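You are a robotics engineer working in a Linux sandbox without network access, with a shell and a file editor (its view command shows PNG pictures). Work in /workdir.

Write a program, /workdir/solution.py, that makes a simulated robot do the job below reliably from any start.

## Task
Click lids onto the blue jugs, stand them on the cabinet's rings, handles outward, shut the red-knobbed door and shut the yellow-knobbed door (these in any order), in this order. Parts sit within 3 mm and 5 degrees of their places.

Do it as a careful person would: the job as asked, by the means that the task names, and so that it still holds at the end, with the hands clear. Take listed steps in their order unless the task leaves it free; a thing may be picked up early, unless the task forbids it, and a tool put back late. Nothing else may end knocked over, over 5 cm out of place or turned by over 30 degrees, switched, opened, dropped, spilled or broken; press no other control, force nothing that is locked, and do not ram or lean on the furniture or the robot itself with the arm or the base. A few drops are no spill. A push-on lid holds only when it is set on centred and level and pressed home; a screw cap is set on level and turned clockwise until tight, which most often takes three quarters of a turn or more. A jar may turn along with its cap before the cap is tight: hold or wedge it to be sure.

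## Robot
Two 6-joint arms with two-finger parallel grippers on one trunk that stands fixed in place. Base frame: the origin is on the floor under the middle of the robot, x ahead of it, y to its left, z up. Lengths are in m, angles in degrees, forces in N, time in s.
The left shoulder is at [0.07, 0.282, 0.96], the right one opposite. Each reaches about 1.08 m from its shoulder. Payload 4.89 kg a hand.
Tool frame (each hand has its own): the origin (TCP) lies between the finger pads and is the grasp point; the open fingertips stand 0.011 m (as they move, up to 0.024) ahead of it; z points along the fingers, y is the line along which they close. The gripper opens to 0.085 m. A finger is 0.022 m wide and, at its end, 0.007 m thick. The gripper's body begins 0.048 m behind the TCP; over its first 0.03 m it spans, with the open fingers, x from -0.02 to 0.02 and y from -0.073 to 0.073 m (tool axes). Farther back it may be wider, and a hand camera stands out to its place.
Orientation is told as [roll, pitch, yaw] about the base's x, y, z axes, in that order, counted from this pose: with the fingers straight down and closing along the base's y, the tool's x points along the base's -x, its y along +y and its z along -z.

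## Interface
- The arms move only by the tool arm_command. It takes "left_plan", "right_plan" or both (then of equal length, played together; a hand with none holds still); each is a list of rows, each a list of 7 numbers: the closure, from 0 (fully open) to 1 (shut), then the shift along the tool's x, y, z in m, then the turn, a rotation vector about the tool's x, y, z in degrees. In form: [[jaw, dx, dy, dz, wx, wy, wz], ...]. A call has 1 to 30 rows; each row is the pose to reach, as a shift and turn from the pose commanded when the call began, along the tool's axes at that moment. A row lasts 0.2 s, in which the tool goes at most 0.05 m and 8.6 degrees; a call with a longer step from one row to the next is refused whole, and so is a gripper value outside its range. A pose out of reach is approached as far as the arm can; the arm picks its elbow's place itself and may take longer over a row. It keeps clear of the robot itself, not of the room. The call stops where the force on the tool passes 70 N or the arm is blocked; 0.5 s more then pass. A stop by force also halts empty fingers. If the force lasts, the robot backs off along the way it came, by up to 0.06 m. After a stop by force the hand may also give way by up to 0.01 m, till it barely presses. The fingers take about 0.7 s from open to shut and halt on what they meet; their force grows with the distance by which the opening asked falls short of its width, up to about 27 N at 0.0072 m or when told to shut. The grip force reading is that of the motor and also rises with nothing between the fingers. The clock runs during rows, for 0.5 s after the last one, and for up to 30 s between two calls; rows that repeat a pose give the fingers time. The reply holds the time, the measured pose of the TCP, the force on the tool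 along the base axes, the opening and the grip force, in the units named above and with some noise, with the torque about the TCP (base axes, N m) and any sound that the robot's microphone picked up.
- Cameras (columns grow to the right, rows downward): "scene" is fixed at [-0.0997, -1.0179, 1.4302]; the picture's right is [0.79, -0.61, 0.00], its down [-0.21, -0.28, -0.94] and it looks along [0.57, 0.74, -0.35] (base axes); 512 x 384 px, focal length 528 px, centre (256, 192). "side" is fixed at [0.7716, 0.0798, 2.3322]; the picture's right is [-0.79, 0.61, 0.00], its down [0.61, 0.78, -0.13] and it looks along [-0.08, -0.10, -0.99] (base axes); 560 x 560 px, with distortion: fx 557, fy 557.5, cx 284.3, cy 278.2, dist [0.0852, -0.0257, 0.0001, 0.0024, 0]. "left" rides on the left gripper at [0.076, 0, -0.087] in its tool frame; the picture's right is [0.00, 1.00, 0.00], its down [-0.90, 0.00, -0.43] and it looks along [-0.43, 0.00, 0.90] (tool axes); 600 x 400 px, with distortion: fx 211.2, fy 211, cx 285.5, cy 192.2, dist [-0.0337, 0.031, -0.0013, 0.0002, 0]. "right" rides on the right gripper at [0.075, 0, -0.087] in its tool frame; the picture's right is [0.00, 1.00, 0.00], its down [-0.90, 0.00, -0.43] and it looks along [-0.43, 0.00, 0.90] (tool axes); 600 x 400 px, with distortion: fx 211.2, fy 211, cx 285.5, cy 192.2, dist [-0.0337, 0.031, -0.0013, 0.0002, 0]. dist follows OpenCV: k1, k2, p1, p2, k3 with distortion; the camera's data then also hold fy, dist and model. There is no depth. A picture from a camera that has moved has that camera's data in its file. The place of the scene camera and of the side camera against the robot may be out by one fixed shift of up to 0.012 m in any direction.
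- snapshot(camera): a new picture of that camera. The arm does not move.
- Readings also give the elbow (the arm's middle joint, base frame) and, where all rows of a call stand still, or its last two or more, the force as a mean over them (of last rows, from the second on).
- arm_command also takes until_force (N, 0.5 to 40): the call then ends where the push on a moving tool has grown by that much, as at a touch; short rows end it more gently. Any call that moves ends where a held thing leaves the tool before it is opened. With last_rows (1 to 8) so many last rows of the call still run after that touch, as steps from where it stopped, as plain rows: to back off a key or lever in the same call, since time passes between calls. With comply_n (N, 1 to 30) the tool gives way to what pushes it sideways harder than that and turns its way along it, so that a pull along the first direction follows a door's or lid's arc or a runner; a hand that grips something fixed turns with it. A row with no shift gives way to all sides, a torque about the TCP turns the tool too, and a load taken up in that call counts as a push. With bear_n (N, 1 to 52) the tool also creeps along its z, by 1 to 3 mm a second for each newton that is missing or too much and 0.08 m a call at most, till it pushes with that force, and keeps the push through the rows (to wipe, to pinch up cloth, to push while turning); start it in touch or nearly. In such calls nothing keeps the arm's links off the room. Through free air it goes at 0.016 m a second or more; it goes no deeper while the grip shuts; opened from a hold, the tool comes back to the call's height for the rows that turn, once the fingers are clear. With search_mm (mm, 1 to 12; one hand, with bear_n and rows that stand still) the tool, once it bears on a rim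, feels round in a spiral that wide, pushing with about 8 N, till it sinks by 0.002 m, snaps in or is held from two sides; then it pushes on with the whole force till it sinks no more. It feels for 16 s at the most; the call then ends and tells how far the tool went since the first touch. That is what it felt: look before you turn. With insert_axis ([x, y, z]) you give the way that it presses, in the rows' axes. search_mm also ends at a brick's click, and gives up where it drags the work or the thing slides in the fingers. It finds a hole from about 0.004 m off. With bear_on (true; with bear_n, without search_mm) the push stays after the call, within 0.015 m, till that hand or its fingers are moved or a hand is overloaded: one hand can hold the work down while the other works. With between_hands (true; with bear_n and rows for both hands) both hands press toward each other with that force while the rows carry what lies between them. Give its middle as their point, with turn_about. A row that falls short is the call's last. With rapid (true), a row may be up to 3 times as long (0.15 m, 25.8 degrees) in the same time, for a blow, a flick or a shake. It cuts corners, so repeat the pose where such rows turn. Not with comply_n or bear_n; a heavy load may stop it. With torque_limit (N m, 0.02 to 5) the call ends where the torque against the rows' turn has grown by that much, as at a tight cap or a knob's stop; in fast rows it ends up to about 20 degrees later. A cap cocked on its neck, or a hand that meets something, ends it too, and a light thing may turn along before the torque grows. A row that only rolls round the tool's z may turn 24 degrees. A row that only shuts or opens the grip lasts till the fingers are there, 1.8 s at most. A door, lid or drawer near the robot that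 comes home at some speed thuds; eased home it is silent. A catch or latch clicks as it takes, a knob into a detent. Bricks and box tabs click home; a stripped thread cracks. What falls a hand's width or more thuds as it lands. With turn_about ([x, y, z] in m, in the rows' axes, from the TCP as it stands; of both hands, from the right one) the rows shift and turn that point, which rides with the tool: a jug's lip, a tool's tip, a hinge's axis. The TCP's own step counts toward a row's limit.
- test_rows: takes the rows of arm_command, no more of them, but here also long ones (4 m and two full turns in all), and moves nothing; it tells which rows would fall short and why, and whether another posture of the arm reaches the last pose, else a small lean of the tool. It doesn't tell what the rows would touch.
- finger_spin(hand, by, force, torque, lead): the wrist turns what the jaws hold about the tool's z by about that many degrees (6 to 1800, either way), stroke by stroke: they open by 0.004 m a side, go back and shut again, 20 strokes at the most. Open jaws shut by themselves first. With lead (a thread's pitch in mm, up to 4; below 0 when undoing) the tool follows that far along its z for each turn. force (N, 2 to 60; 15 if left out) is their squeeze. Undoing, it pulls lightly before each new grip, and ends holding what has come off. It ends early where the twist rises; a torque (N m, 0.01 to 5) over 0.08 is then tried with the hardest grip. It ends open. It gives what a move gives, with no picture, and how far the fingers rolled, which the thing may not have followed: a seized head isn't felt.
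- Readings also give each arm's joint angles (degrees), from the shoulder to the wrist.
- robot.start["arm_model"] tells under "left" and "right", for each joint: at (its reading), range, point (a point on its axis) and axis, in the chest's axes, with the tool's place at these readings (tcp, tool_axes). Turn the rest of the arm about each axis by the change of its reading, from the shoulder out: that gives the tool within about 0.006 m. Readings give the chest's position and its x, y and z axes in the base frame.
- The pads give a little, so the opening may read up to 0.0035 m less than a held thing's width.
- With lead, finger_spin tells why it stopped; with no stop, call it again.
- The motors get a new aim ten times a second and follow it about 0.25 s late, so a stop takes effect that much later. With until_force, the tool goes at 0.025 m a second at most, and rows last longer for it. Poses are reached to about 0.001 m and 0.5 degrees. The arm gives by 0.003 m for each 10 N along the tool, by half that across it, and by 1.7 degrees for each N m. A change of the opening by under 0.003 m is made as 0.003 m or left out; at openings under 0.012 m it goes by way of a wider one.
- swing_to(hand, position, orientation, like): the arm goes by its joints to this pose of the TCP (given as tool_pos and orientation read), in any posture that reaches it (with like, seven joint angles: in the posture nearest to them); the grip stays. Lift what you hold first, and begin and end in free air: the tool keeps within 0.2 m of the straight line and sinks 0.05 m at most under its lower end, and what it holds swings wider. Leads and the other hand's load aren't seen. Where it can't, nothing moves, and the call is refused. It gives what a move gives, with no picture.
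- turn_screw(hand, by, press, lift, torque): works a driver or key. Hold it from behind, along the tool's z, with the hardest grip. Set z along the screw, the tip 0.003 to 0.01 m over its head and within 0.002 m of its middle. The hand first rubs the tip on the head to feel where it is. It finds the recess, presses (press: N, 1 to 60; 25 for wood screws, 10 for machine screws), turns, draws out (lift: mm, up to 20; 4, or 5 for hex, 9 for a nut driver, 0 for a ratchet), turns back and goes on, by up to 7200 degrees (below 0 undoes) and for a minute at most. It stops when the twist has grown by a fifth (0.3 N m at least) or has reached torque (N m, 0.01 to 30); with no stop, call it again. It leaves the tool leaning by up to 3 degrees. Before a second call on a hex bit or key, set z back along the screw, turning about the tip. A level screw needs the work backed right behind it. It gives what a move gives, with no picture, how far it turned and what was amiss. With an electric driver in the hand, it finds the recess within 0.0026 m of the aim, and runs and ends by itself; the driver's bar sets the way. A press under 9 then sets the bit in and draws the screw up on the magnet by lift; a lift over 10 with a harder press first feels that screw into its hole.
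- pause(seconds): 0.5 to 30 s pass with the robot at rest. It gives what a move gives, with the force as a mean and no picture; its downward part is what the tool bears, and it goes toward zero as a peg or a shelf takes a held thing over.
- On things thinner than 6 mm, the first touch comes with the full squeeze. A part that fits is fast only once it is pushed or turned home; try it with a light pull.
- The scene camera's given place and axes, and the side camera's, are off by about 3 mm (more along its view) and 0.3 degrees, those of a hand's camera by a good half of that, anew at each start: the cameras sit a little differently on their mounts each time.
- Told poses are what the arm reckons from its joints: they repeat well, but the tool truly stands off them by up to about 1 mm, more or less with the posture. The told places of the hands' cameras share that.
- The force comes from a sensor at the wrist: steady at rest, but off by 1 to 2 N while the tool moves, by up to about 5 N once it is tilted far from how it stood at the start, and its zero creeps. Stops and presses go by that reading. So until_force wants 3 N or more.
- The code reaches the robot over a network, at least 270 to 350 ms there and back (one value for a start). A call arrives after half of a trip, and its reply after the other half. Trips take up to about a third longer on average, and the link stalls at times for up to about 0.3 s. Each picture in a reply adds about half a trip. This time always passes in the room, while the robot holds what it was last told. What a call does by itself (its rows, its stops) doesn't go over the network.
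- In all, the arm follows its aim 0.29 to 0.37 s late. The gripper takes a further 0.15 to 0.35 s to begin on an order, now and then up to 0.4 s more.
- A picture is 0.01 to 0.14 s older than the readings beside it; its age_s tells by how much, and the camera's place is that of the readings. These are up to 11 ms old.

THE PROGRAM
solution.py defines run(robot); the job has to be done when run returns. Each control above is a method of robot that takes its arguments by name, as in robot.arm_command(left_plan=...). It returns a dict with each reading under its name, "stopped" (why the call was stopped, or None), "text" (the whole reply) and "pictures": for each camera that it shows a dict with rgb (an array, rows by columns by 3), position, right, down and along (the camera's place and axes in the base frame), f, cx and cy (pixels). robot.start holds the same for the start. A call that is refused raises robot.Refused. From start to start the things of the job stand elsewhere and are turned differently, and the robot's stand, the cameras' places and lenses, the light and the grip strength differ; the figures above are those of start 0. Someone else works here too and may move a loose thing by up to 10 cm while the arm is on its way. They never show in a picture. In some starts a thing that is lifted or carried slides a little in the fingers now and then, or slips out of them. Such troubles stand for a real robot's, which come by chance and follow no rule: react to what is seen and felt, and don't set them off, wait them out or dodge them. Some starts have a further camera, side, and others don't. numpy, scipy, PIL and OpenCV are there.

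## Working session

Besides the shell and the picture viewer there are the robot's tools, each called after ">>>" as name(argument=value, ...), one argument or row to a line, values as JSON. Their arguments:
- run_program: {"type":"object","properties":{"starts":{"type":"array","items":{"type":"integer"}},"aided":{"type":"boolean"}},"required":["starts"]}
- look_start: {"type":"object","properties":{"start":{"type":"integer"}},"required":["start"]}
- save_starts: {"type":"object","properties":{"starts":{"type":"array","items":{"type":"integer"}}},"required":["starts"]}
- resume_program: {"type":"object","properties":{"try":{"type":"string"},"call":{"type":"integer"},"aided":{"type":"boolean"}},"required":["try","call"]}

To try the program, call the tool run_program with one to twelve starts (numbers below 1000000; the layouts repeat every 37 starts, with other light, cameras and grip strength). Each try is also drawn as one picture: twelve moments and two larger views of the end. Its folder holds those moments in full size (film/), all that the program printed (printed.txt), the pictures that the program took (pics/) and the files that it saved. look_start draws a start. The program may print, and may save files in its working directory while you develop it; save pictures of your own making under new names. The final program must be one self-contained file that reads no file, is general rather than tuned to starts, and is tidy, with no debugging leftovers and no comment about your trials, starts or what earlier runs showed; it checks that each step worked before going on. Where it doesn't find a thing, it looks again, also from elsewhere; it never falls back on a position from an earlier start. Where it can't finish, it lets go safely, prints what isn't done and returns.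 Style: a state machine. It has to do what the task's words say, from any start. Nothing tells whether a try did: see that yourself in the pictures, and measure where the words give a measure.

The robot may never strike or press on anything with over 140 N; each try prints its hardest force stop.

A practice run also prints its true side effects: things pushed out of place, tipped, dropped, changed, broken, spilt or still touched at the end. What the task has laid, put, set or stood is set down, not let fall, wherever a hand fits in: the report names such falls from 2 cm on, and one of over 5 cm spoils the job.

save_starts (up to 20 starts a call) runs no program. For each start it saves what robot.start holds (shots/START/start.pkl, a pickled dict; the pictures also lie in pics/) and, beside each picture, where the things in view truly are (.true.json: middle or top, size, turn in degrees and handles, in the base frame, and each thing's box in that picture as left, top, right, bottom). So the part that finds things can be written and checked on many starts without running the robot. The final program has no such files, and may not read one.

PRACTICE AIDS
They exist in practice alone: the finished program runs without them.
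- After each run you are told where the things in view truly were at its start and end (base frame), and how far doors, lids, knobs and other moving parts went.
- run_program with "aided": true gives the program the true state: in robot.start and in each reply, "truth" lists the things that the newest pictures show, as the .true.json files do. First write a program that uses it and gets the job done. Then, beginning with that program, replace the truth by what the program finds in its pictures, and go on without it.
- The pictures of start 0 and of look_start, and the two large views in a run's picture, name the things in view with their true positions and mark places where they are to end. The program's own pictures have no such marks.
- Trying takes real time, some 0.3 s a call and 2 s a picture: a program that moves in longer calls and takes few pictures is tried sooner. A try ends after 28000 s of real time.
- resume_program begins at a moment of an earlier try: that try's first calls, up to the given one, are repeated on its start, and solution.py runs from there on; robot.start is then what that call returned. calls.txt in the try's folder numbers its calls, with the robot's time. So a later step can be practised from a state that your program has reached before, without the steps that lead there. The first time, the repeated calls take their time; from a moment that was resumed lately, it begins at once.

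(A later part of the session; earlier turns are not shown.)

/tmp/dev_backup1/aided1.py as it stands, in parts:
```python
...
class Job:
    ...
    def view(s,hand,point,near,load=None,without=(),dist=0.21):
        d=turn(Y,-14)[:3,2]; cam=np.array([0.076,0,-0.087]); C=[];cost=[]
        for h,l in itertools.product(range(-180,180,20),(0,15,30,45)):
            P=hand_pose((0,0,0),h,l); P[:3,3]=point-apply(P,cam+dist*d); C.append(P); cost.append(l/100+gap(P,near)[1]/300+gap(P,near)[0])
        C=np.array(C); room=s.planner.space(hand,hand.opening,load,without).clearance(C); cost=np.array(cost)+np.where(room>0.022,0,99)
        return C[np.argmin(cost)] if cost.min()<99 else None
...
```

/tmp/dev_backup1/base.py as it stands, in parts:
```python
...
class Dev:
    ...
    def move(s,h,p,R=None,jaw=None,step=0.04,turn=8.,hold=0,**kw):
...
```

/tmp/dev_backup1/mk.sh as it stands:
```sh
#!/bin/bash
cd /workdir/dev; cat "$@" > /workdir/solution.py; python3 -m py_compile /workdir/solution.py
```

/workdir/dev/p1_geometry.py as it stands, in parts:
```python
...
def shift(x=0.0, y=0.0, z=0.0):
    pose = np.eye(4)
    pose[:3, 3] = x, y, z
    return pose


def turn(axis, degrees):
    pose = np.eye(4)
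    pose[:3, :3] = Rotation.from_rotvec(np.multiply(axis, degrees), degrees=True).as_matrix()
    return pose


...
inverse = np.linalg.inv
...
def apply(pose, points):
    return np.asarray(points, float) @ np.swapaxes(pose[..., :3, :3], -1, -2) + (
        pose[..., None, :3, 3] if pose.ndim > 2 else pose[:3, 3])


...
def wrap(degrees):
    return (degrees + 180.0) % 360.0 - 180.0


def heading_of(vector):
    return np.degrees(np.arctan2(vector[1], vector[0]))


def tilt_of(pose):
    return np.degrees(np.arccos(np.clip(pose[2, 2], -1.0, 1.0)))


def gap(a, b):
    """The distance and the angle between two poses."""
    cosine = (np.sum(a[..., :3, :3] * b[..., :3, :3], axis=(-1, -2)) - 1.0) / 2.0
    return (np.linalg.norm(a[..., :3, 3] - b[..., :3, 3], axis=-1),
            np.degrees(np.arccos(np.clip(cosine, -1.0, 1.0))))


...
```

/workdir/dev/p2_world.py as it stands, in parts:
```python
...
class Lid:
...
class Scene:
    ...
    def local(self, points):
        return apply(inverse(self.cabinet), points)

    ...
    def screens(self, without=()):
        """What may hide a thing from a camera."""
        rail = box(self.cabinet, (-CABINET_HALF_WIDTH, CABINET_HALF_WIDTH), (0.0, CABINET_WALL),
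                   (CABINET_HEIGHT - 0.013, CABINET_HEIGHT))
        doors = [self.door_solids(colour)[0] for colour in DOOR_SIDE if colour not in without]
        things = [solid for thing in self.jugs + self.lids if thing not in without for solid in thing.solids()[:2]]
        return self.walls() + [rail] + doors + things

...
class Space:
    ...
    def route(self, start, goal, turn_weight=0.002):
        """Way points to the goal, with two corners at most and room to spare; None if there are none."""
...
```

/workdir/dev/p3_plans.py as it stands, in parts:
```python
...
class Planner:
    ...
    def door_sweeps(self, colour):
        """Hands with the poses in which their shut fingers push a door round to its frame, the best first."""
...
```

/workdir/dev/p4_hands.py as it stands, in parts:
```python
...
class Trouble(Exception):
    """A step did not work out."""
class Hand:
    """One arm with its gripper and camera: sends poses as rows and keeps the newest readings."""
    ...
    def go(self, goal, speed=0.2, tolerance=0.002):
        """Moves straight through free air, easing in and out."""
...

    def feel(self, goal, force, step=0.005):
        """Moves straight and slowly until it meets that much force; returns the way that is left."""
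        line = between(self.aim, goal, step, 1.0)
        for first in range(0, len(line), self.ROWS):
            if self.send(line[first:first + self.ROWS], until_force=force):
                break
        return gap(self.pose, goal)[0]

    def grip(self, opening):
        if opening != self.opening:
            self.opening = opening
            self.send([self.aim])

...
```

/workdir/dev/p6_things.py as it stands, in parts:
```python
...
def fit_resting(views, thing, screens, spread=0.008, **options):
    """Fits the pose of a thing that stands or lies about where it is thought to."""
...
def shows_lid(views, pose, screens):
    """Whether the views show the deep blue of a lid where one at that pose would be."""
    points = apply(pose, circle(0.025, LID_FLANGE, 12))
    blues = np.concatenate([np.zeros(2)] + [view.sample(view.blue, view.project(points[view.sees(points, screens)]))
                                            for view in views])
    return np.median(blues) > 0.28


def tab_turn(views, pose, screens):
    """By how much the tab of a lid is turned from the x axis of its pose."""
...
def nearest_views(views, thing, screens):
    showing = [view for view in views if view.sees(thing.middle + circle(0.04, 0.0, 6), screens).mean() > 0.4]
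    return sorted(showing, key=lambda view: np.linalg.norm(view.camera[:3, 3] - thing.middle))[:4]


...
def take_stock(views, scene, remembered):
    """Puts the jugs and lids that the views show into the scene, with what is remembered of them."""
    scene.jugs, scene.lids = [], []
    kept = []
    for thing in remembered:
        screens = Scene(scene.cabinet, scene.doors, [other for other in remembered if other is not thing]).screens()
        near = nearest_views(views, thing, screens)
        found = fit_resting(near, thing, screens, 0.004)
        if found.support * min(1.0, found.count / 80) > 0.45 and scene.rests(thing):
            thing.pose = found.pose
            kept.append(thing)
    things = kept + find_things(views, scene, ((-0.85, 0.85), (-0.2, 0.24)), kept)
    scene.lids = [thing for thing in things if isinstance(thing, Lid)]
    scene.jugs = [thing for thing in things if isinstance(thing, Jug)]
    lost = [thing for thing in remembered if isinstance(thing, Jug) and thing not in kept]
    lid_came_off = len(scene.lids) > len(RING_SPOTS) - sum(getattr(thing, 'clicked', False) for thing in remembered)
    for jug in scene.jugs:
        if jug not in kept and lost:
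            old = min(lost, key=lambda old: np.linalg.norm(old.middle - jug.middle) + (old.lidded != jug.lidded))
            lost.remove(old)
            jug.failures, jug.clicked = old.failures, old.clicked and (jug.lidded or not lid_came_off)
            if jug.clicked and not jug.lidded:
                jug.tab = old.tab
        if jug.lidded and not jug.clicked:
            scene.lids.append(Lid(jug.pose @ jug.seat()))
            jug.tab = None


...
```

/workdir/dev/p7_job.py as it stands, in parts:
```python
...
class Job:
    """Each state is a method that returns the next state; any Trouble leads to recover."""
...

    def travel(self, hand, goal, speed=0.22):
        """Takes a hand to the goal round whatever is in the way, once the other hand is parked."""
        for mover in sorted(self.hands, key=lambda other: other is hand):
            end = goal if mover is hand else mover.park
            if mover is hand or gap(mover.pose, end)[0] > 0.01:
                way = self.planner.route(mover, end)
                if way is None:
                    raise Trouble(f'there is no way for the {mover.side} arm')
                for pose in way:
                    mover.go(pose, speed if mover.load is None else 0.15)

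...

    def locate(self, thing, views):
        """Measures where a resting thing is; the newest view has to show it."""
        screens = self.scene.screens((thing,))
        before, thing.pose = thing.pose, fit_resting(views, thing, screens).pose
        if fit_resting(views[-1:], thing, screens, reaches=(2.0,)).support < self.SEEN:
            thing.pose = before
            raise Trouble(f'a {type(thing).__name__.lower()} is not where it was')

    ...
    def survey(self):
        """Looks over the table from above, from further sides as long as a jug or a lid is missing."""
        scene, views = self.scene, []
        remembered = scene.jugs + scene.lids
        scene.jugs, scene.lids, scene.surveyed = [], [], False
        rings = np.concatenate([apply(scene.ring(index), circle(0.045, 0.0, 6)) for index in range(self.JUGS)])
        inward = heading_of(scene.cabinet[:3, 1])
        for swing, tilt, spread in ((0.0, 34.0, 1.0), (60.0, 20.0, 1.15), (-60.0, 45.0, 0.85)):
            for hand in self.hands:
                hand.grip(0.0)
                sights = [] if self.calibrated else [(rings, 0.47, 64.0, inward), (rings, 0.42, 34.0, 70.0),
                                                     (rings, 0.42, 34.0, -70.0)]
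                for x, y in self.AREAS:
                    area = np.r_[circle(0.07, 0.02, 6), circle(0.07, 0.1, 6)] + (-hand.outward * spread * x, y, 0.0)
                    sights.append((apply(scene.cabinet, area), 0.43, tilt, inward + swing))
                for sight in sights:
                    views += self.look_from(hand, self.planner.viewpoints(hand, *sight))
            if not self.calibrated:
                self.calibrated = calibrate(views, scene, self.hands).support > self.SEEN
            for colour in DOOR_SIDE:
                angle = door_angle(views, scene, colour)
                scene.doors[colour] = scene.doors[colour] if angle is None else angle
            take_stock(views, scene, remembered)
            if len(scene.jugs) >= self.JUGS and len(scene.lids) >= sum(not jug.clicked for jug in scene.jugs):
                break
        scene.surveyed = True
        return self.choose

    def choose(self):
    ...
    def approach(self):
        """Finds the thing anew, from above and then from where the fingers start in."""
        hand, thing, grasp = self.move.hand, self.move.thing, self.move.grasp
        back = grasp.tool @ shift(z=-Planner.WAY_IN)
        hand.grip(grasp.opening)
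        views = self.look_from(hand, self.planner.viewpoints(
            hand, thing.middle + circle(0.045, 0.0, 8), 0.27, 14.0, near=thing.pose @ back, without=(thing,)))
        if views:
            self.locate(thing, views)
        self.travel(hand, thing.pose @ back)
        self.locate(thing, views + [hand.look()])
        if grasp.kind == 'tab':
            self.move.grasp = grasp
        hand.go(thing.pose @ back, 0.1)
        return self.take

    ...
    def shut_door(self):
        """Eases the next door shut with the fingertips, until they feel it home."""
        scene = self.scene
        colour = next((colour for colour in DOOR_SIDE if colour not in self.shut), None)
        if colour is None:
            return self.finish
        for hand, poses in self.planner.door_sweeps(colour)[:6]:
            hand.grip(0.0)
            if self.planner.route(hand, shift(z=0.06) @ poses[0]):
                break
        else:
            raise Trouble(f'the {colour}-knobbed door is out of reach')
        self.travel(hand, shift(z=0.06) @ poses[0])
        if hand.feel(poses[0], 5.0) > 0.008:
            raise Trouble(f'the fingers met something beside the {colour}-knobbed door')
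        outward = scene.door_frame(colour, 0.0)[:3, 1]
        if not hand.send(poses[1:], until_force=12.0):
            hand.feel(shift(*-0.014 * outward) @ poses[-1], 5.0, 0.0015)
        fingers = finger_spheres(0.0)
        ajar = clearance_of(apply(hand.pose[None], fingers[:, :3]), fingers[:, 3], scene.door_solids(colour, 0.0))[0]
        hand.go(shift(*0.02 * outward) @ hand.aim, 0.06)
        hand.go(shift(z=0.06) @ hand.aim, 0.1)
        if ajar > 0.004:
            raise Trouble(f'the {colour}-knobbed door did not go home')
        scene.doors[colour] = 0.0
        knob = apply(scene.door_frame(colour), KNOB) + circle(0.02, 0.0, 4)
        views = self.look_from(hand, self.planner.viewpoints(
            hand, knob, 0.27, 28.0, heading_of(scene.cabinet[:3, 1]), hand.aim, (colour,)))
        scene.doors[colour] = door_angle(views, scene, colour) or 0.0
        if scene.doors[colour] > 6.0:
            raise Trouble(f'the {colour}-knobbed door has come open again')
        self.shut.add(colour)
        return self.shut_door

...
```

```bash
cd /workdir/dev; python3 - <<'E'
s=open('p7_job.py').read()
a=s.index('    def travel('); b=s.index('    def locate(')
s=s[:a]+'''    def reach(self, hand, goal):
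        """Parks the other hand and takes this one to the goal; False if there is no way to it."""
        for other in self.hands:
            if other is not hand and gap(other.pose, other.park)[0] > 0.01:
                if not other.follow(self.planner.route(other, other.park)):
                    raise Trouble(f'the {other.side} arm has no way out')
        return hand.follow(self.planner.route(hand, goal))

    def travel(self, hand, goal):
        if not self.reach(hand, goal):
            raise Trouble(f'there is no way for the {hand.side} arm')

    def look_from(self, hand, poses):
        """The view from the first of the poses that the hand gets to, in a list; empty if it gets to none."""
        return [hand.look()] if any(self.reach(hand, pose) for pose in poses[:4]) else []

'''+s[b:]
s=s.replace('''        self.locate(thing, views + [hand.look()])
        if grasp.kind == 'tab':
            self.move.grasp = grasp
        hand.go(''','''        views.append(hand.look())
        self.locate(thing, views)
        if isinstance(thing, Lid):
            turned = tab_turn(views, thing.pose, self.scene.screens((thing,)))
            thing.pose = thing.pose @ turn(Z, turned)
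            if abs(turned) > 15.0:
                return self.choose
        hand.go(''')
s=s.replace('''        for hand, poses in self.planner.door_sweeps(colour)[:6]:
            hand.grip(0.0)
            if self.planner.route(hand, shift(z=0.06) @ poses[0]):
                break
        else:
            raise Trouble(f'the {colour}-knobbed door is out of reach')
        self.travel(hand, shift(z=0.06) @ poses[0])
''','''        for hand, poses in self.planner.door_sweeps(colour)[:6]:
            hand.grip(0.0)
            if self.reach(hand, shift(z=0.06) @ poses[0]):
                break
        else:
            raise Trouble(f'the {colour}-knobbed door is out of reach')
''')
s=s.replace('''        scene.surveyed = True
''','''        scene.surveyed = True
        self.shut = {colour for colour in self.shut if scene.doors[colour] < self.AJAR}
''').replace("scene.doors[colour] > 6.0","scene.doors[colour] > self.AJAR").replace("    AREAS =","    AJAR = 6.0\n    AREAS =")
open('p7_job.py','w').write(s)
s=open('p4_hands.py').read()
s=s.replace('''    def feel(''','''    def follow(self, way):
        """Goes through the way points; False if there are none."""
        for pose in way or ():
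            self.go(pose, 0.22 if self.load is None else 0.15)
        return bool(way)

    def feel(''')
open('p4_hands.py','w').write(s)
s=open('p6_things.py').read()
s=s.replace('''        if jug.lidded and not jug.clicked:
            scene.lids.append(Lid(jug.pose @ jug.seat()))
            jug.tab = None
''','''        if not jug.clicked:
            jug.tab, screens = None, scene.screens((jug,))
            near, seat = nearest_views(views, jug, screens), jug.pose @ jug.seat()
            if jug.upright and shows_lid(near, seat, screens):
                scene.lids.append(Lid(seat @ turn(Z, tab_turn(near, seat, screens))))
''')
open('p6_things.py','w').write(s)
E
cat > devlog.py <<'E'


# ---- DEV LOGGING
import pickle, time, sys, traceback, copy
np.set_printoptions(precision=1, suppress=True, linewidth=200)
LOG = open('log.txt', 'w'); REC = []; CALLS = [0]; JOB = [None]; T0 = time.time()
def log(*a): print(*a, file=LOG, flush=True)
class Proxy:
    def __init__(s, robot): s.r = robot; s.start = robot.start; s.Refused = robot.Refused; s.truth = None; s.time = 0
    def arm_command(s, **k):
        rep = s.r.arm_command(**k); CALLS[0] += 1; s.time = rep['time']
        side = 'left' if 'left_plan' in k else 'right'
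        h = [l for l in rep['text'].splitlines() if l.startswith('heard')]
        if rep['stopped'] or h: log('      #%d %s stop=%r F=%s w=%.4f %s' % (CALLS[0], side[0], rep['stopped'], np.array(rep[side + '_ft_force']), rep[side + '_gripper_width'], h))
        return rep
    def snapshot(s, **k):
        rep = s.r.snapshot(**k); CALLS[0] += 1; s.truth = rep.get('truth'); s.pic = dict(rep['pictures'][k['camera']]); s.pic.pop('rgb'); return rep
def plain(t): return dict(kind=type(t).__name__, pose=t.pose.copy(), tab=getattr(t, 'tab', None), clicked=getattr(t, 'clicked', None), id=id(t))
_look = Hand.look
def look(hand):
    v = _look(hand); v.n = CALLS[0]; v.truth = hand.robot.truth; S = JOB[0].scene
    REC.append(dict(n=v.n, pic=hand.robot.pic, side=hand.side, tool=hand.pose, width=hand.width, mount=hand.mount.copy(), truth=v.truth, state=JOB[0].now,
                    cabinet=S.cabinet, doors=dict(S.doors), things=[plain(t) for t in S.jugs + S.lids], load=id(hand.load), thing=id(JOB[0].move.thing) if JOB[0].move else None,
                    kind=JOB[0].move.grasp.kind if JOB[0].move else None))
    pickle.dump(REC, open('dump.pkl', 'wb'))
    return v
Hand.look = look
def err(thing, T, pose=None):
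    if not T: return ''
    pose = thing.pose if pose is None else pose
    isjug = isinstance(thing, Jug); c = apply(pose, [0.0185, 0, 0.0735] if isjug else [0, 0, 0.023])
    C = [t for t in T if t['name'] == ('small blue jug' if isjug else 'blue lid')]
    if not C: return 'not in truth'
    t = min(C, key=lambda t: np.linalg.norm(t['centre'] - c))
    return 'err %s %s dyaw %.0f tilt %s/%.0f' % (((c - t['centre']) * 1000), ((apply(pose, [0.0805, 0, 0.093]) - t['handles'][0]) * 1000) if isjug else '',
        wrap(2 * (heading_of(pose[:3, 1]) - t['yaw'])) / 2, t['tilt'], tilt_of(pose))
_locate = Job.locate
def locate(s, thing, views):
    before = thing.pose; scr = s.scene.screens((thing,)); f = fit_resting(views, thing, scr); g = fit_resting(views[-1:], replace(thing, pose=f.pose), scr, reaches=(2.0,))
    log('    locate #%d %s n%d sup %.2f/%.2f cnt %d moved %s %.1fdeg' % (views[-1].n, type(thing).__name__, len(views), f.support, g.support, g.count, (f.pose - before)[:3, 3] * 1000, gap(f.pose, before)[1]), err(thing, views[-1].truth, f.pose))
    _locate(s, thing, views)
Job.locate = locate
_fit_held = fit_held
def fit_held(view, thing, screens):
    f = _fit_held(view, thing, screens)
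    log('    held #%d %s sup %.2f cnt %d w %.4f moved %s %.1fdeg' % (view.n, type(thing).__name__, f.support, f.count, view.hand.width, (f.pose - thing.pose)[:3, 3] * 1000, gap(f.pose, thing.pose)[1]), err(thing, view.truth, f.pose))
    return f
_ring = ring_as_seen
def ring_as_seen(view, scene, ring):
    r = _ring(view, scene, ring); log('    ring seen off', (inverse(ring) @ r)[:3, 3] * 1000); return r
_off = Job.off_ring
def off_ring(s, jug, ring, d, a):
    o = inverse(ring) @ jug.pose; r = _off(s, jug, ring, d, a); log('    off ring', o[:3, 3] * 1000, '%.1fdeg' % heading_of(o[:3, 0]), r); return r
Job.off_ring = off_ring
_lower = Job.lower
def lower(s, pose):
    r = _lower(s, pose); log('    lowered to %.1f' % (r * 1000)); return r
Job.lower = lower
_feel = Hand.feel
def feel(h, goal, force, step=0.005):
    r = _feel(h, goal, force, step)
    if r > 0.002: log('    feel left %.1f' % (r * 1000))
    return r
Hand.feel = feel
_stock = take_stock
def take_stock(views, scene, remembered):
    _stock(views, scene, remembered); T = [t for v in views for t in (v.truth or [])]
    log('  stock from %d views; doors %s cabinet %s %.1f' % (len(views), scene.doors, scene.cabinet[:3, 3] * 1000, heading_of(scene.cabinet[:3, 0])), [(t['pivot'], t['now']) for t in {t['name']: t for t in T if 'door' in t['name']}.values()])
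    for t in scene.jugs + scene.lids: log('    ', type(t).__name__, scene.local(t.pose[:3, 3]) * 1000, 'kept' * (t in remembered), getattr(t, 'tab', ''), getattr(t, 'clicked', ''), err(t, T))
def desc(S, m):
    t = m.target; l = S.local(t[:3, 3]); tool = m.thing.pose @ m.grasp.tool; f = S.local(m.thing.pose[:3, 3])
    return '%s %s %s %.0f>%.0f (%.2f,%.2f)>(%.2f,%.2f) %s c%.1f' % (m.hand.side, type(m.thing).__name__, m.grasp.kind, 180 - tilt_of(tool), 180 - tilt_of(t @ m.grasp.tool), f[0], f[1], l[0], l[1], 'lie' * int(tilt_of(t) > 30), m.cost)
def wrap_state(name):
    f = getattr(Job, name)
    def g(s):
        s.now = name; log('%s #%d t=%.0f real=%.0f' % (name.upper() if name == 'approach' else ' ' + name, CALLS[0], s.hands[0].robot.time, time.time() - T0), desc(s.scene, s.move) if name == 'approach' else '')
        try: return f(s)
        except Trouble as e: log('TROUBLE', name, e); raise
    g.__name__ = name; setattr(Job, name, g)
for _n in 'find_cabinet survey choose approach take carry set_down seat_lid press_lid shelve inspect shut_door recover finish'.split(): wrap_state(_n)
def run(robot):
    JOB[0] = Job(Proxy(robot))
    try: JOB[0].run()
    except Exception: log('CRASH', traceback.format_exc()); raise
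    log('END', dict(JOB[0].tries), 'real=%.0f' % (time.time() - T0))
E
cat > dev.sh <<'E'
#!/bin/bash
cd /workdir/dev; ./mk.sh p[1-7]_*.py devlog.py
E
chmod +x dev.sh; ./dev.sh; cat o1.txt o2.txt | cut -c1-14 | tr '\n' ' '
```

```text
1 OK 10 34s r- 3 OK 10 17s r- 5 OK 10 21s r- 7 OK 9 49s r-L 9 OK 9 95s r-L 11 OK 10 22s r 2 OK 7 48s r-L 4 OK 9 25s r-L 6 OK 9 27s r-L 8 OK 9 19s r-L 10 OK 9 55s r- 12 OK 8 55s r- 14 OK 9 58s r- 
```

>>> run_program(
  starts=[2,13],
  aided=true,
)

```text
start 2: the program ran to its end; ended at 2958 s after 838 calls; force stops 0; side effects: none; picture: runs/009_start2/film.png
truly, at the start (base frame, m): small blue jug middle [0.592, 0.366, 0.796], turned 121.0 degrees; small blue jug middle [0.413, 0.25, 0.796], turned 150.0 degrees; small blue jug middle [0.977, -0.262, 0.796], turned -25.0 degrees; blue lid middle [0.542, 0.062, 0.745], turned 128.0 degrees; blue lid middle [0.663, 0.005, 0.745], turned -35.0 degrees; blue lid middle [0.751, -0.083, 0.745], turned 5.0 degrees; red-knobbed door middle [0.526, 0.186, 0.851], turned to 112.0 degrees (shut 0.0, open 120.0); yellow-knobbed door middle [0.843, -0.131, 0.851], turned to 112.0 degrees (shut 0.0, open 120.0); jug cabinet middle [0.8, 0.142, 0.849], turned -45.0 degrees; plastic cup middle [0.799, 0.488, 0.76], turned -55.0 degrees
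truly, at the end (base frame, m): small blue jug middle [0.592, 0.366, 0.796], turned 121.0 degrees; small blue jug middle [0.413, 0.25, 0.796], turned 151.0 degrees; small blue jug middle [0.976, -0.262, 0.796], turned -26.0 degrees; blue lid middle [0.605, 0.108, 0.745], turned 45.0 degrees; blue lid middle [0.984, -0.246, 0.873], turned -71.0 degrees; blue lid middle [0.684, 0.027, 0.745], turned 14.0 degrees; red-knobbed door middle [0.526, 0.186, 0.851], turned to 112.0 degrees (shut 0.0, open 120.0); yellow-knobbed door middle [0.843, -0.131, 0.851], turned to 112.0 degrees (shut 0.0, open 120.0)
truly, parts that move: red-knobbed door turns from 0 (shut) to 120 (open) degrees: 112 at the start, 112 to 112 on the way, 112 at the end; yellow-knobbed door turns from 0 (shut) to 120 (open) degrees: 112 at the start, 112 to 112 on the way, 112 at the end; left glass door turns from 0 (shut) to 95 (open) degrees: 0 at the start, 0 to 0 on the way, 0 at the end; teal gift box front wall turns from 90 (shut) to 0 (open) degrees: 0 at the start, 0 to 0 on the way, 0 at the end; teal gift box right front ear turns from 90 (shut) to 0 (open) degrees: 0 at the start, 0 to 0 on the way, 0 at the end; teal gift box left front ear turns from 90 (shut) to 0 (open) degrees: 0 at the start, 0 to 0 on the way, 0 at the end; teal gift box right outer wall turns from 90 (shut) to 0 (open) degrees: 0 at the start, 0 to 0 on the way, 0 at the end; teal gift box right wall top turns from 90 (shut) to 0 (open) degrees: 0 at the start, 0 to 0 on the way, 0 at the end
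approach: a jug is not where it was
approach: a jug is not where it was
approach: a jug is not where it was
approach: a jug is not where it was
approach: a jug is not where it was
carry: the right arm was stopped: stopped in row 8 (right hand): the held thing left the tool; the commanded pose is now the measured one
choose: no move is left that would help
choose: no move is left that would help
Not done: 2 of 3 jugs without a lid.
Not done: 3 of 3 jugs not on a ring.
Not done: the red-knobbed door is not shut.
Not done: the yellow-knobbed door is not shut.

start 13: the program ran to its end; ended at 1888 s after 271 calls; force stops 0; side effects: none; picture: runs/009_start13/film.png
truly, at the start (base frame, m): small blue jug middle [0.62, 0.31, 0.796], turned 96.0 degrees; small blue jug middle [0.345, 0.31, 0.744], turned -112.0 degrees; small blue jug middle [1.055, -0.258, 0.796], turned -163.0 degrees; blue lid middle [0.645, 0.023, 0.745], turned -75.0 degrees; blue lid middle [0.733, -0.066, 0.745], turned -35.0 degrees; blue lid middle [0.822, -0.154, 0.745], turned 5.0 degrees; red-knobbed door middle [0.597, 0.115, 0.851], turned to 112.0 degrees (shut 0.0, open 120.0); yellow-knobbed door middle [0.914, -0.202, 0.851], turned to 112.0 degrees (shut 0.0, open 120.0); jug cabinet middle [0.871, 0.072, 0.849], turned -45.0 degrees
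truly, at the end (base frame, m): small blue jug middle [0.62, 0.31, 0.796], turned 96.0 degrees; small blue jug middle [0.345, 0.31, 0.744], turned -112.0 degrees; small blue jug middle [1.054, -0.259, 0.796], turned -163.0 degrees; blue lid middle [0.645, 0.023, 0.745], turned -75.0 degrees; blue lid middle [1.06, -0.276, 0.873], turned -69.0 degrees; blue lid middle [0.822, -0.154, 0.745], turned 5.0 degrees; red-knobbed door middle [0.597, 0.115, 0.851], turned to 112.0 degrees (shut 0.0, open 120.0); yellow-knobbed door middle [0.914, -0.202, 0.851], turned to 112.0 degrees (shut 0.0, open 120.0)
truly, parts that move: red-knobbed door turns from 0 (shut) to 120 (open) degrees: 112 at the start, 112 to 112 on the way, 112 at the end; yellow-knobbed door turns from 0 (shut) to 120 (open) degrees: 112 at the start, 112 to 112 on the way, 112 at the end; left glass door turns from 0 (shut) to 95 (open) degrees: 0 at the start, 0 to 0 on the way, 0 at the end; teal gift box front wall turns from 90 (shut) to 0 (open) degrees: 0 at the start, 0 to 0 on the way, 0 at the end; teal gift box left front ear turns from 90 (shut) to 0 (open) degrees: 0 at the start, 0 to 0 on the way, 0 at the end; teal gift box left outer wall turns from 90 (shut) to 0 (open) degrees: 0 at the start, 0 to 0 on the way, 0 at the end; teal gift box back wall turns from 90 (shut) to 0 (open) degrees: 0 at the start, 0 to 0 on the way, 0 at the end; teal gift box right front ear turns from 90 (shut) to 0 (open) degrees: 0 at the start, 0 to 0 on the way, 0 at the end
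choose: no move is left that would help
choose: no move is left that would help
Not done: 2 of 3 jugs without a lid.
Not done: 3 of 3 jugs not on a ring.
Not done: the red-knobbed door is not shut.
Not done: the yellow-knobbed door is not shut.
```

```bash
cd /workdir/runs; cut -c1-200 009_start13/log.txt | head -70; echo; cut -c1-200 009_start2/log.txt | head -90
```

```text
 find_cabinet #0 t=0 real=0 
 survey #8 t=18 real=14 
  stock from 7 views; doors {'red': 120.0, 'yellow': 110.57301528457556} cabinet [815.4  15.2 721.8] -44.9 [([0.685, 0.145, 0.722], 112.0), ([0.944, -0.114, 0.722], 112.0)]
     Jug [378.4 -33.5  -0.3]  None False err [-0.6 -0.1 -1. ] [-0.3 -0.6 -0.5] dyaw -0 tilt 0/0
     Jug [-259.3 -123.9   34.1]  None False err [ -15.3 -153.8  -43.5] [ -80.9 -101.4  -88.6] dyaw 26 tilt 0/86
     Lid [-126.  -116.7    0.6]    err [-1.3 -1.5  0.4]  dyaw 0 tilt 0/0
     Lid [  -0.5 -117.     1.3]    err [-0.6 -1.3  1. ]  dyaw -1 tilt 0/0
     Lid [ 124.6 -117.2    1.6]    err [-1.1 -1.9  1.4]  dyaw 1 tilt 0/0
  stock from 11 views; doors {'red': 120.0, 'yellow': 110.29607096968499} cabinet [815.4  15.2 721.8] -44.9 [([0.685, 0.145, 0.722], 112.0), ([0.944, -0.114, 0.722], 112.0), ([1.554, -0.481, 0.727], 0
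     Jug [378.5 -32.8  -0.7]  None False err [-0.1  0.4 -1.4] [ 0.2 -0.2 -0.9] dyaw -0 tilt 0/0
     Jug [-216.2  -24.2   37. ]  None False err [ -49.7 -168.8  -43.4] [-149.7 -130.3  -89.1] dyaw 11 tilt 0/88
     Lid [-126.2 -116.4   -0. ]    err [-1.2 -1.1 -0.3]  dyaw 0 tilt 0/0
     Lid [ 124.6 -117.2    1.5]    err [-1.2 -1.8  1.3]  dyaw 1 tilt 0/0
     Lid [  -0.5 -117.     1.3]    err [-0.6 -1.3  1. ]  dyaw -1 tilt 0/0
  stock from 15 views; doors {'red': 120.0, 'yellow': 110.27961097116672} cabinet [815.4  15.2 721.8] -44.9 [([0.685, 0.145, 0.722], 112.0), ([0.944, -0.114, 0.722], 112.0), ([1.554, -0.481, 0.727], 0
     Jug [378.5 -33.1  -0.2]  None False err [-0.3  0.2 -0.9] [ 0.1 -0.4 -0.4] dyaw -0 tilt 0/0
     Jug [-267.9 -149.8   35.5]  None False err [ -40.3 -165.3  -42.5] [-106.9 -112.9  -87.5] dyaw 26 tilt 0/87
     Lid [ 124.5 -117.1    1.3]    err [-1.1 -1.6  1.1]  dyaw 1 tilt 0/0
     Lid [-126.1 -116.5    0.3]    err [-1.1 -1.3  0.1]  dyaw -3 tilt 0/0
     Lid [  -0.6 -117.     1.2]    err [-0.6 -1.2  1. ]  dyaw -1 tilt 0/0
 choose #41 t=192 real=299 
APPROACH #41 t=192 real=301 right Lid tab 28>28 (-0.00,-0.12)>(0.38,-0.03)  c6.9
    locate #45 Lid n1 sup 0.98/0.99 cnt 102 moved [ 0.2 -0.   0.4] 0.0deg err [-0.4 -1.3  1.4]  dyaw -1 tilt 0/0
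    locate #47 Lid n2 sup 0.89/0.92 cnt 118 moved [-0.2  0.3  0.3] 0.0deg err [-0.6 -1.   1.7]  dyaw -1 tilt 0/0
 take #48 t=213 real=314 
    locate #50 Lid n1 sup 0.90/0.90 cnt 128 moved [-0.1  1.   0. ] 0.0deg err [-0.7  0.1  1.7]  dyaw 2 tilt 0/0
    held #53 Lid sup 0.94 cnt 127 w 0.0118 moved [-0.6  1.1  0.1] 0.5deg err [-0.4 -0.7  1.6]  dyaw -0 tilt 0/0
 carry #53 t=220 real=322 
    held #57 Lid sup 0.56 cnt 127 w 0.0118 moved [1.4 0.3 0.1] 0.2deg err [ 0.1 -0.5  1. ]  dyaw -1 tilt 0/0
 seat_lid #57 t=232 real=332 
    held #58 Lid sup 0.55 cnt 126 w 0.0118 moved [ 0.1  0.  -0.1] 0.2deg err [ 0.2 -0.5  0.9]  dyaw -1 tilt 0/0
    locate #60 Jug n1 sup 0.78/0.78 cnt 206 moved [ 0.2 -0.6  1. ] 0.2deg err [-0.1 -0.5  0.1] [ 0.1 -1.1  0.6] dyaw -0 tilt 0/0
    held #62 Lid sup 0.58 cnt 127 w 0.0118 moved [-0.4  0.2 -0.1] 0.4deg err [ 0.3 -0.1  1.8]  dyaw -1 tilt 0/0
    locate #62 Jug n2 sup 0.65/0.69 cnt 202 moved [-0.9  0.2  1.3] 0.2deg err [-1.1 -0.3  1.4] [-1.1 -1.   1.9] dyaw -0 tilt 0/0
      #65 r stop="stopped in row 23 (right hand): the force on the tool changed by as much as was asked; the commanded pose now lies on the row's line, as far along as the tool got" F=[2.5 1.5 0.8] w=
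    feel left 4.6
 press_lid #65 t=249 real=350 
      #71 r stop=None F=[ 1.5  0.9 19.2] w=0.0118 ['heard: snap']
    locate #75 Jug n1 sup 0.77/0.77 cnt 241 moved [-1.  -1.  -1.1] 0.7deg err [-0.8 -0.3  0.3] [-0.1  0.3  0.8] dyaw -1 tilt 0/0
 choose #75 t=263 real=365 
APPROACH #75 t=263 real=417 right Lid tab 0>0 (0.12,-0.12)>(0.11,-0.08)  c1.2
    locate #78 Lid n1 sup 0.98/0.98 cnt 101 moved [0.2 1.2 0.7] 0.0deg err [-0.9 -0.4  1.8]  dyaw 1 tilt 0/0
    locate #80 Lid n2 sup 0.91/0.85 cnt 113 moved [ 0.1 -0.   0.4] 0.0deg err [-0.9 -0.4  2.2]  dyaw 1 tilt 0/0
 choose #80 t=304 real=437 
APPROACH #80 t=304 real=484 right Lid tab 0>0 (0.12,-0.12)>(0.11,-0.08)  c1.2
    locate #82 Lid n1 sup 0.98/0.98 cnt 101 moved [-0.3 -0.8  0.3] 0.0deg err [-1.1 -1.2  2.4]  dyaw -86 tilt 0/0
    locate #84 Lid n2 sup 0.87/0.84 cnt 110 moved [0.1 0.4 0. ] 0.0deg err [-1.1 -0.8  2.5]  dyaw -86 tilt 0/0
 choose #84 t=342 real=510 
APPROACH #84 t=342 real=560 right Lid tab 0>0 (0.12,-0.12)>(0.11,-0.08)  c1.2
    locate #86 Lid n1 sup 0.98/0.98 cnt 100 moved [-0.1  0.3  0.1] 0.0deg err [-1.2 -0.5  2.5]  dyaw 1 tilt 0/0
    locate #88 Lid n2 sup 0.90/0.85 cnt 114 moved [ 0.3 -0.  -0.2] 0.0deg err [-0.9 -0.5  2.3]  dyaw 1 tilt 0/0
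 choose #88 t=380 real=583 
APPROACH #88 t=380 real=625 right Lid tab 0>0 (0.12,-0.12)>(0.11,-0.08)  c1.2
    locate #90 Lid n1 sup 0.98/0.98 cnt 102 moved [-0.2 -0.7  0.1] 0.0deg err [-1.1 -1.2  2.5]  dyaw -86 tilt 0/0
    locate #92 Lid n2 sup 0.89/0.84 cnt 111 moved [-0.   0.3 -0.2] 0.0deg err [-1.1 -0.9  2.3]  dyaw -86 tilt 0/0
 choose #92 t=418 real=642 
APPROACH #92 t=418 real=679 right Lid tab 0>0 (0.12,-0.12)>(0.11,-0.08)  c1.2
    locate #94 Lid n1 sup 0.98/0.98 cnt 101 moved [-0.1  0.5  0.1] 0.0deg err [-1.2 -0.4  2.4]  dyaw 1 tilt 0/0
    locate #96 Lid n2 sup 0.91/0.86 cnt 114 moved [ 0.2 -0.  -0.1] 0.0deg err [-1.  -0.4  2.3]  dyaw 1 tilt 0/0
 choose #96 t=456 real=707 
APPROACH #96 t=456 real=745 right Lid tab 0>0 (0.12,-0.12)>(0.11,-0.08)  c1.2
    locate #98 Lid n1 sup 0.98/0.98 cnt 102 moved [-0.2 -0.7  0.3] 0.0deg err [-1.2 -1.2  2.6]  dyaw -86 tilt 0/0
    locate #100 Lid n2 sup 0.88/0.84 cnt 112 moved [0.1 0.4 0. ] 0.0deg err [-1.1 -0.8  2.6]  dyaw -86 tilt 0/0
 choose #100 t=494 real=766 
APPROACH #100 t=494 real=810 right Lid tab 0>0 (0.12,-0.12)>(0.11,-0.08)  c1.2
    locate #102 Lid n1 sup 0.98/0.98 cnt 101 moved [0.1 0.3 0.1] 0.0deg err [-1.  -0.5  2.6]  dyaw 1 tilt 0/0
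    locate #104 Lid n2 sup 0.90/0.84 cnt 113 moved [ 0.2 -0.1 -0.2] 0.0deg err [-0.8 -0.6  2.4]  dyaw 1 tilt 0/0
 choose #104 t=532 real=829 
APPROACH #104 t=532 real=872 right Lid tab 0>0 (0.12,-0.12)>(0.11,-0.08)  c1.2
    locate #106 Lid n1 sup 0.98/0.98 cnt 102 moved [-0.5 -0.4  0.2] 0.0deg err [-1.3 -1.   2.6]  dyaw -83 tilt 0/0

 find_cabinet #0 t=0 real=0 
 survey #8 t=18 real=15 
  stock from 7 views; doors {'red': 120.0, 'yellow': 110.7615863320688} cabinet [744.3  87.4 722.1] -45.1 [([0.614, 0.216, 0.722], 112.0), ([0.874, -0.043, 0.722], 112.0), ([1.483, -0.41, 0.727], 0.0)
     Jug [404.8 -66.5   0.7]  None False err [-1.9 -1.   0.4] [-1.5 -1.   0.9] dyaw -0 tilt 0/0
     Jug [-258.  -125.1   34.6]  None False err [120.6 -22.1 -42.5] [ 85.2 -16.2 -86.5] dyaw -28 tilt 0/86
     Lid [   0.  -116.7    0.1]    err [-1.3 -0.1  0.2]  dyaw -1 tilt 0/0
     Lid [ 125.4 -116.7    0.6]    err [-0.8 -0.8  0.8]  dyaw 1 tilt 0/0
     Lid [-126.6 -161.7   -0.4]    err [-1.5  0.9 -0.2]  dyaw 1 tilt 0/0
  stock from 11 views; doors {'red': 120.0, 'yellow': 110.69065391708988} cabinet [744.3  87.4 722.1] -45.1 [([0.614, 0.216, 0.722], 112.0), ([0.874, -0.043, 0.722], 112.0), ([1.483, -0.41, 0.727], 0.
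     Jug [404.7 -65.7  -0. ]  None False err [-1.5 -0.4 -0.4] [-1.3 -0.3  0.1] dyaw -1 tilt 0/0
     Jug [-268.1 -150.4   34.7]  None False err [ 95.4 -32.6 -42.2] [ 59.6 -26.2 -84.8] dyaw -27 tilt 0/87
     Lid [ 125.6 -116.8    0.9]    err [-0.7 -1.1  1. ]  dyaw 1 tilt 0/0
     Lid [-126.7 -161.5   -0.7]    err [-1.5  1.1 -0.5]  dyaw 1 tilt 0/0
     Lid [   0.  -116.7    0.1]    err [-1.3 -0.1  0.2]  dyaw -1 tilt 0/0
  stock from 15 views; doors {'red': 120.0, 'yellow': 110.63035367357689} cabinet [744.3  87.4 722.1] -45.1 [([0.614, 0.216, 0.722], 112.0), ([0.874, -0.043, 0.722], 112.0), ([1.483, -0.41, 0.727], 0.
     Jug [405.  -66.2   0.3]  None False err [-1.6 -0.9 -0.1] [-1.2 -0.9  0.4] dyaw -0 tilt 0/0
     Jug [-264.2 -143.    35.6]  None False err [103.4 -30.2 -41.3] [ 67.8 -24.1 -84.6] dyaw -27 tilt 0/86
     Jug [-200.6  183.2   69.7]  None False err [86.7 46.  -9.5] [ 12.7  35.5 -86.1] dyaw -76 tilt 0/80
     Lid [ 125.6 -116.7    0.8]    err [-0.7 -0.9  0.9]  dyaw 1 tilt 0/0
     Lid [-127.  -161.6   -0.4]    err [-1.8  1.2 -0.3]  dyaw 1 tilt 0/0
     Lid [  -0.  -116.6    0.2]    err [-1.3  0.   0.3]  dyaw -1 tilt 0/0
 choose #41 t=196 real=304 
APPROACH #41 t=196 real=305 right Lid tab 15>15 (-0.00,-0.12)>(0.40,-0.07)  c11.2
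    locate #45 Lid n1 sup 0.97/0.97 cnt 101 moved [-0.4 -0.5  0.7] 0.0deg err [-1.7 -0.5  1. ]  dyaw -1 tilt 0/0
    locate #47 Lid n2 sup 0.90/0.88 cnt 118 moved [-0.   0.2  0.4] 0.0deg err [-1.7 -0.3  1.4]  dyaw -1 tilt 0/0
 take #48 t=217 real=321 
    locate #50 Lid n1 sup 0.83/0.84 cnt 126 moved [ 0.1  0.4 -0.2] 0.0deg err [-1.6  0.1  1.2]  dyaw 5 tilt 0/0
    held #53 Lid sup 0.92 cnt 126 w 0.0120 moved [-0.1  1.  -0.1] 0.7deg err [-1.3 -0.4  1. ]  dyaw 1 tilt 0/0
 carry #53 t=225 real=327 
    held #56 Lid sup 0.63 cnt 124 w 0.0120 moved [ 0.3  0.2 -0.5] 0.2deg err [0.1 0.9 0.8]  dyaw 0 tilt 0/0
 seat_lid #56 t=236 real=336 
    held #57 Lid sup 0.62 cnt 124 w 0.0120 moved [ 0.1 -0.  -0.2] 0.1deg err [0.1 0.9 0.7]  dyaw 0 tilt 0/0
    locate #59 Jug n1 sup 0.56/0.56 cnt 209 moved [0.2 0.7 0.2] 0.5deg err [-1.3 -0.3  0.1] [-0.5 -0.5  0.6] dyaw 0 tilt 0/0
    held #61 Lid sup 0.67 cnt 124 w 0.0120 moved [-0.3  0.7  0.3] 0.1deg err [0.  1.8 0.3]  dyaw 0 tilt 0/0
    locate #61 Jug n2 sup 0.50/0.54 cnt 165 moved [-0.3  0.7  0.1] 0.4deg err [-1.5  0.3  0.1] [-0.2 -0.1  0.6] dyaw 0 tilt 0/0
      #64 r stop="stopped in row 23 (right hand): the force on the tool changed by as much as was asked; the commanded pose now lies on the row's line, as far along as the tool got" F=[0.3 0.8 1.8] w=
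    feel left 4.8
 press_lid #64 t=252 real=352 
      #70 r stop=None F=[-2.2  0.5 21. ] w=0.0120 ['heard: snap']
    locate #74 Jug n1 sup 0.61/0.61 cnt 230 moved [-1.3 -1.  -0.1] 1.5deg err [-2.2 -0.4  0. ] [-2.5  0.9  0.5] dyaw -0 tilt 0/0
 choose #74 t=266 real=369 
APPROACH #74 t=266 real=409 left Jug rim 67>15 (-0.20,0.18)>(-0.00,-0.09)  c3.0
    locate #79 Jug n1 sup 0.08/0.08 cnt 192 moved [1.  2.6 0.1] 0.9deg err [88.5 49.4 -9.5] [ 14.9  39.2 -86.1] dyaw -77 tilt 0/80
TROUBLE approach a jug is not where it was
 recover #79 t=308 real=432 
 survey #80 t=313 real=433 
  stock from 4 views; doors {'red': 120.0, 'yellow': 110.07713037257292} cabinet [744.3  87.4 722.1] -45.1 [([0.614, 0.216, 0.722], 112.0), ([0.874, -0.043, 0.722], 112.0), ([1.483, -0.41, 0.727], 0.0
     Jug [404.5 -66.9   0.3] kept 134.7261710375265 True err [-1.5 -1.1 -0.1] [-1.3  0.   0.4] dyaw 0 tilt 0/0
     Jug [-265.4 -145.8   35.2] kept None False err [101.  -31.8 -41.7] [ 65.9 -25.7 -85.2] dyaw -29 tilt 0/86
     Lid [ 125.4 -116.6    0.9] kept   err [-0.8 -0.8  1. ]  dyaw 1 tilt 0/0
     Lid [-126.8 -161.5   -0.7] kept   err [-1.5  1.1 -0.5]  dyaw 1 tilt 0/0
  stock from 8 views; doors {'red': 120.0, 'yellow': 110.30226403551619} cabinet [744.3  87.4 722.1] -45.1 [([0.614, 0.216, 0.722], 112.0), ([0.874, -0.043, 0.722], 112.0), ([1.483, -0.41, 0.727], 0.0
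     Jug [404.4 -66.7  -0. ] kept 134.7261710375265 True err [-1.5 -0.8 -0.4] [-1.3  0.3  0.1] dyaw 0 tilt 0/0
     Jug [-265.9 -147.3   35.1] kept None False err [ 99.5 -32.5 -41.8] [ 64.4 -26.4 -85.3] dyaw -29 tilt 0/86
     Jug [-271.8 -160.2   72. ]  None False err [ -7.1 -15.3  -7.7] [-51.  -42.5 -84.4] dyaw 55 tilt 0/80
     Lid [ 125.9 -116.8    1.2] kept   err [-0.5 -1.2  1.4]  dyaw 1 tilt 0/0
     Lid [-126.9 -161.3   -1.2] kept   err [-1.5  1.3 -1.1]  dyaw 1 tilt 0/0
 choose #102 t=411 real=579 
APPROACH #102 t=411 real=596 left Jug rim 80>0 (-0.27,-0.16)>(-0.00,-0.09)  c3.6
    locate #108 Jug n1 sup 0.17/0.18 cnt 180 moved [-0.8  7.3  0.1] 3.0deg err [-4.3 -6.3 -7.7] [-46.9 -33.1 -84.6] dyaw 52 tilt 0/80
TROUBLE approach a jug is not where it was
 recover #108 t=445 real=619 
 survey #109 t=450 real=622 
  stock from 4 views; doors {'red': 120.0, 'yellow': 110.1824015838657} cabinet [744.3  87.4 722.1] -45.1 [([0.614, 0.216, 0.722], 112.0), ([0.874, -0.043, 0.722], 112.0), ([1.483, -0.41, 0.727], 0.0)
     Jug [404.5 -67.    0.3] kept 134.7261710375265 True err [-1.6 -1.2 -0.1] [-1.4 -0.1  0.4] dyaw 0 tilt 0/0
     Jug [-265.7 -148.5   34.9] kept None False err [ 98.8 -33.4 -42.1] [ 63.7 -27.3 -85.6] dyaw -29 tilt 0/86
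     Jug [-271.5 -159.6   72. ] kept None False err [ -8.3 -16.   -7.7] [-52.6 -43.5 -84.5] dyaw 57 tilt 0/80
     Lid [ 125.8 -116.7    1.4] kept   err [-0.6 -1.1  1.5]  dyaw 1 tilt 0/0
     Lid [-126.7 -161.1   -1.4] kept   err [-1.3  1.4 -1.3]  dyaw 1 tilt 0/0
 choose #119 t=488 real=673 
APPROACH #119 t=488 real=686 left Jug rim 80>0 (-0.27,-0.16)>(-0.00,-0.09)  c4.4
    locate #123 Jug n1 sup 0.17/0.17 cnt 185 moved [-8.4  1.6  0. ] 1.8deg err [-18.7 -15.5  -7.8] [-63.6 -43.4 -84.7] dyaw 58 tilt 0/80
TROUBLE approach a jug is not where it was
 recover #123 t=515 real=705 
 survey #124 t=520 real=708 
  stock from 4 views; doors {'red': 120.0, 'yellow': 110.12966739233666} cabinet [744.3  87.4 722.1] -45.1 [([0.614, 0.216, 0.722], 112.0), ([0.874, -0.043, 0.722], 112.0), ([1.483, -0.41, 0.727], 0.0
     Jug [404.5 -67.    0.2] kept 134.7261710375265 True err [-1.6 -1.2 -0.1] [-1.4 -0.1  0.4] dyaw 0 tilt 0/0
     Jug [-266.6 -149.2   35. ] kept None False err [ 97.9 -33.5 -42. ] [ 63.  -27.4 -85.4] dyaw -29 tilt 0/86
     Jug [-271.8 -159.9   72.2] kept None False err [ -8.1 -15.7  -7.6] [-52.  -43.  -84.4] dyaw 56 tilt 0/80
     Lid [ 125.8 -116.6    1.3] kept   err [-0.5 -1.1  1.4]  dyaw 1 tilt 0/0
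     Lid [-127.  -161.2   -1.6] kept   err [-1.4  1.5 -1.5]  dyaw 1 tilt 0/0
 choose #133 t=557 real=758 
APPROACH #133 t=557 real=773 left Jug rim 80>0 (-0.27,-0.16)>(-0.00,-0.09)  c5.2
    locate #137 Jug n1 sup 0.12/0.12 cnt 183 moved [0.8 7.6 0.2] 3.6deg err [-11.5 -10.4  -7.1] [-57.2 -38.4 -83.9] dyaw 60 tilt 0/80
TROUBLE approach a jug is not where it was
 recover #137 t=587 real=790 
 survey #138 t=591 real=792 
  stock from 4 views; doors {'red': 120.0, 'yellow': 110.08254734191277} cabinet [744.3  87.4 722.1] -45.1 [([0.614, 0.216, 0.722], 112.0), ([0.874, -0.043, 0.722], 112.0), ([1.483, -0.41, 0.727], 0.0
     Jug [404.4 -67.1   0.2] kept 134.7261710375265 True err [-1.7 -1.1 -0.1] [-1.4 -0.1  0.4] dyaw 1 tilt 0/0
     Jug [-266.1 -147.8   35.1] kept None False err [ 99.3 -32.8 -41.8] [ 64.3 -26.7 -85.1] dyaw -29 tilt 0/86
```

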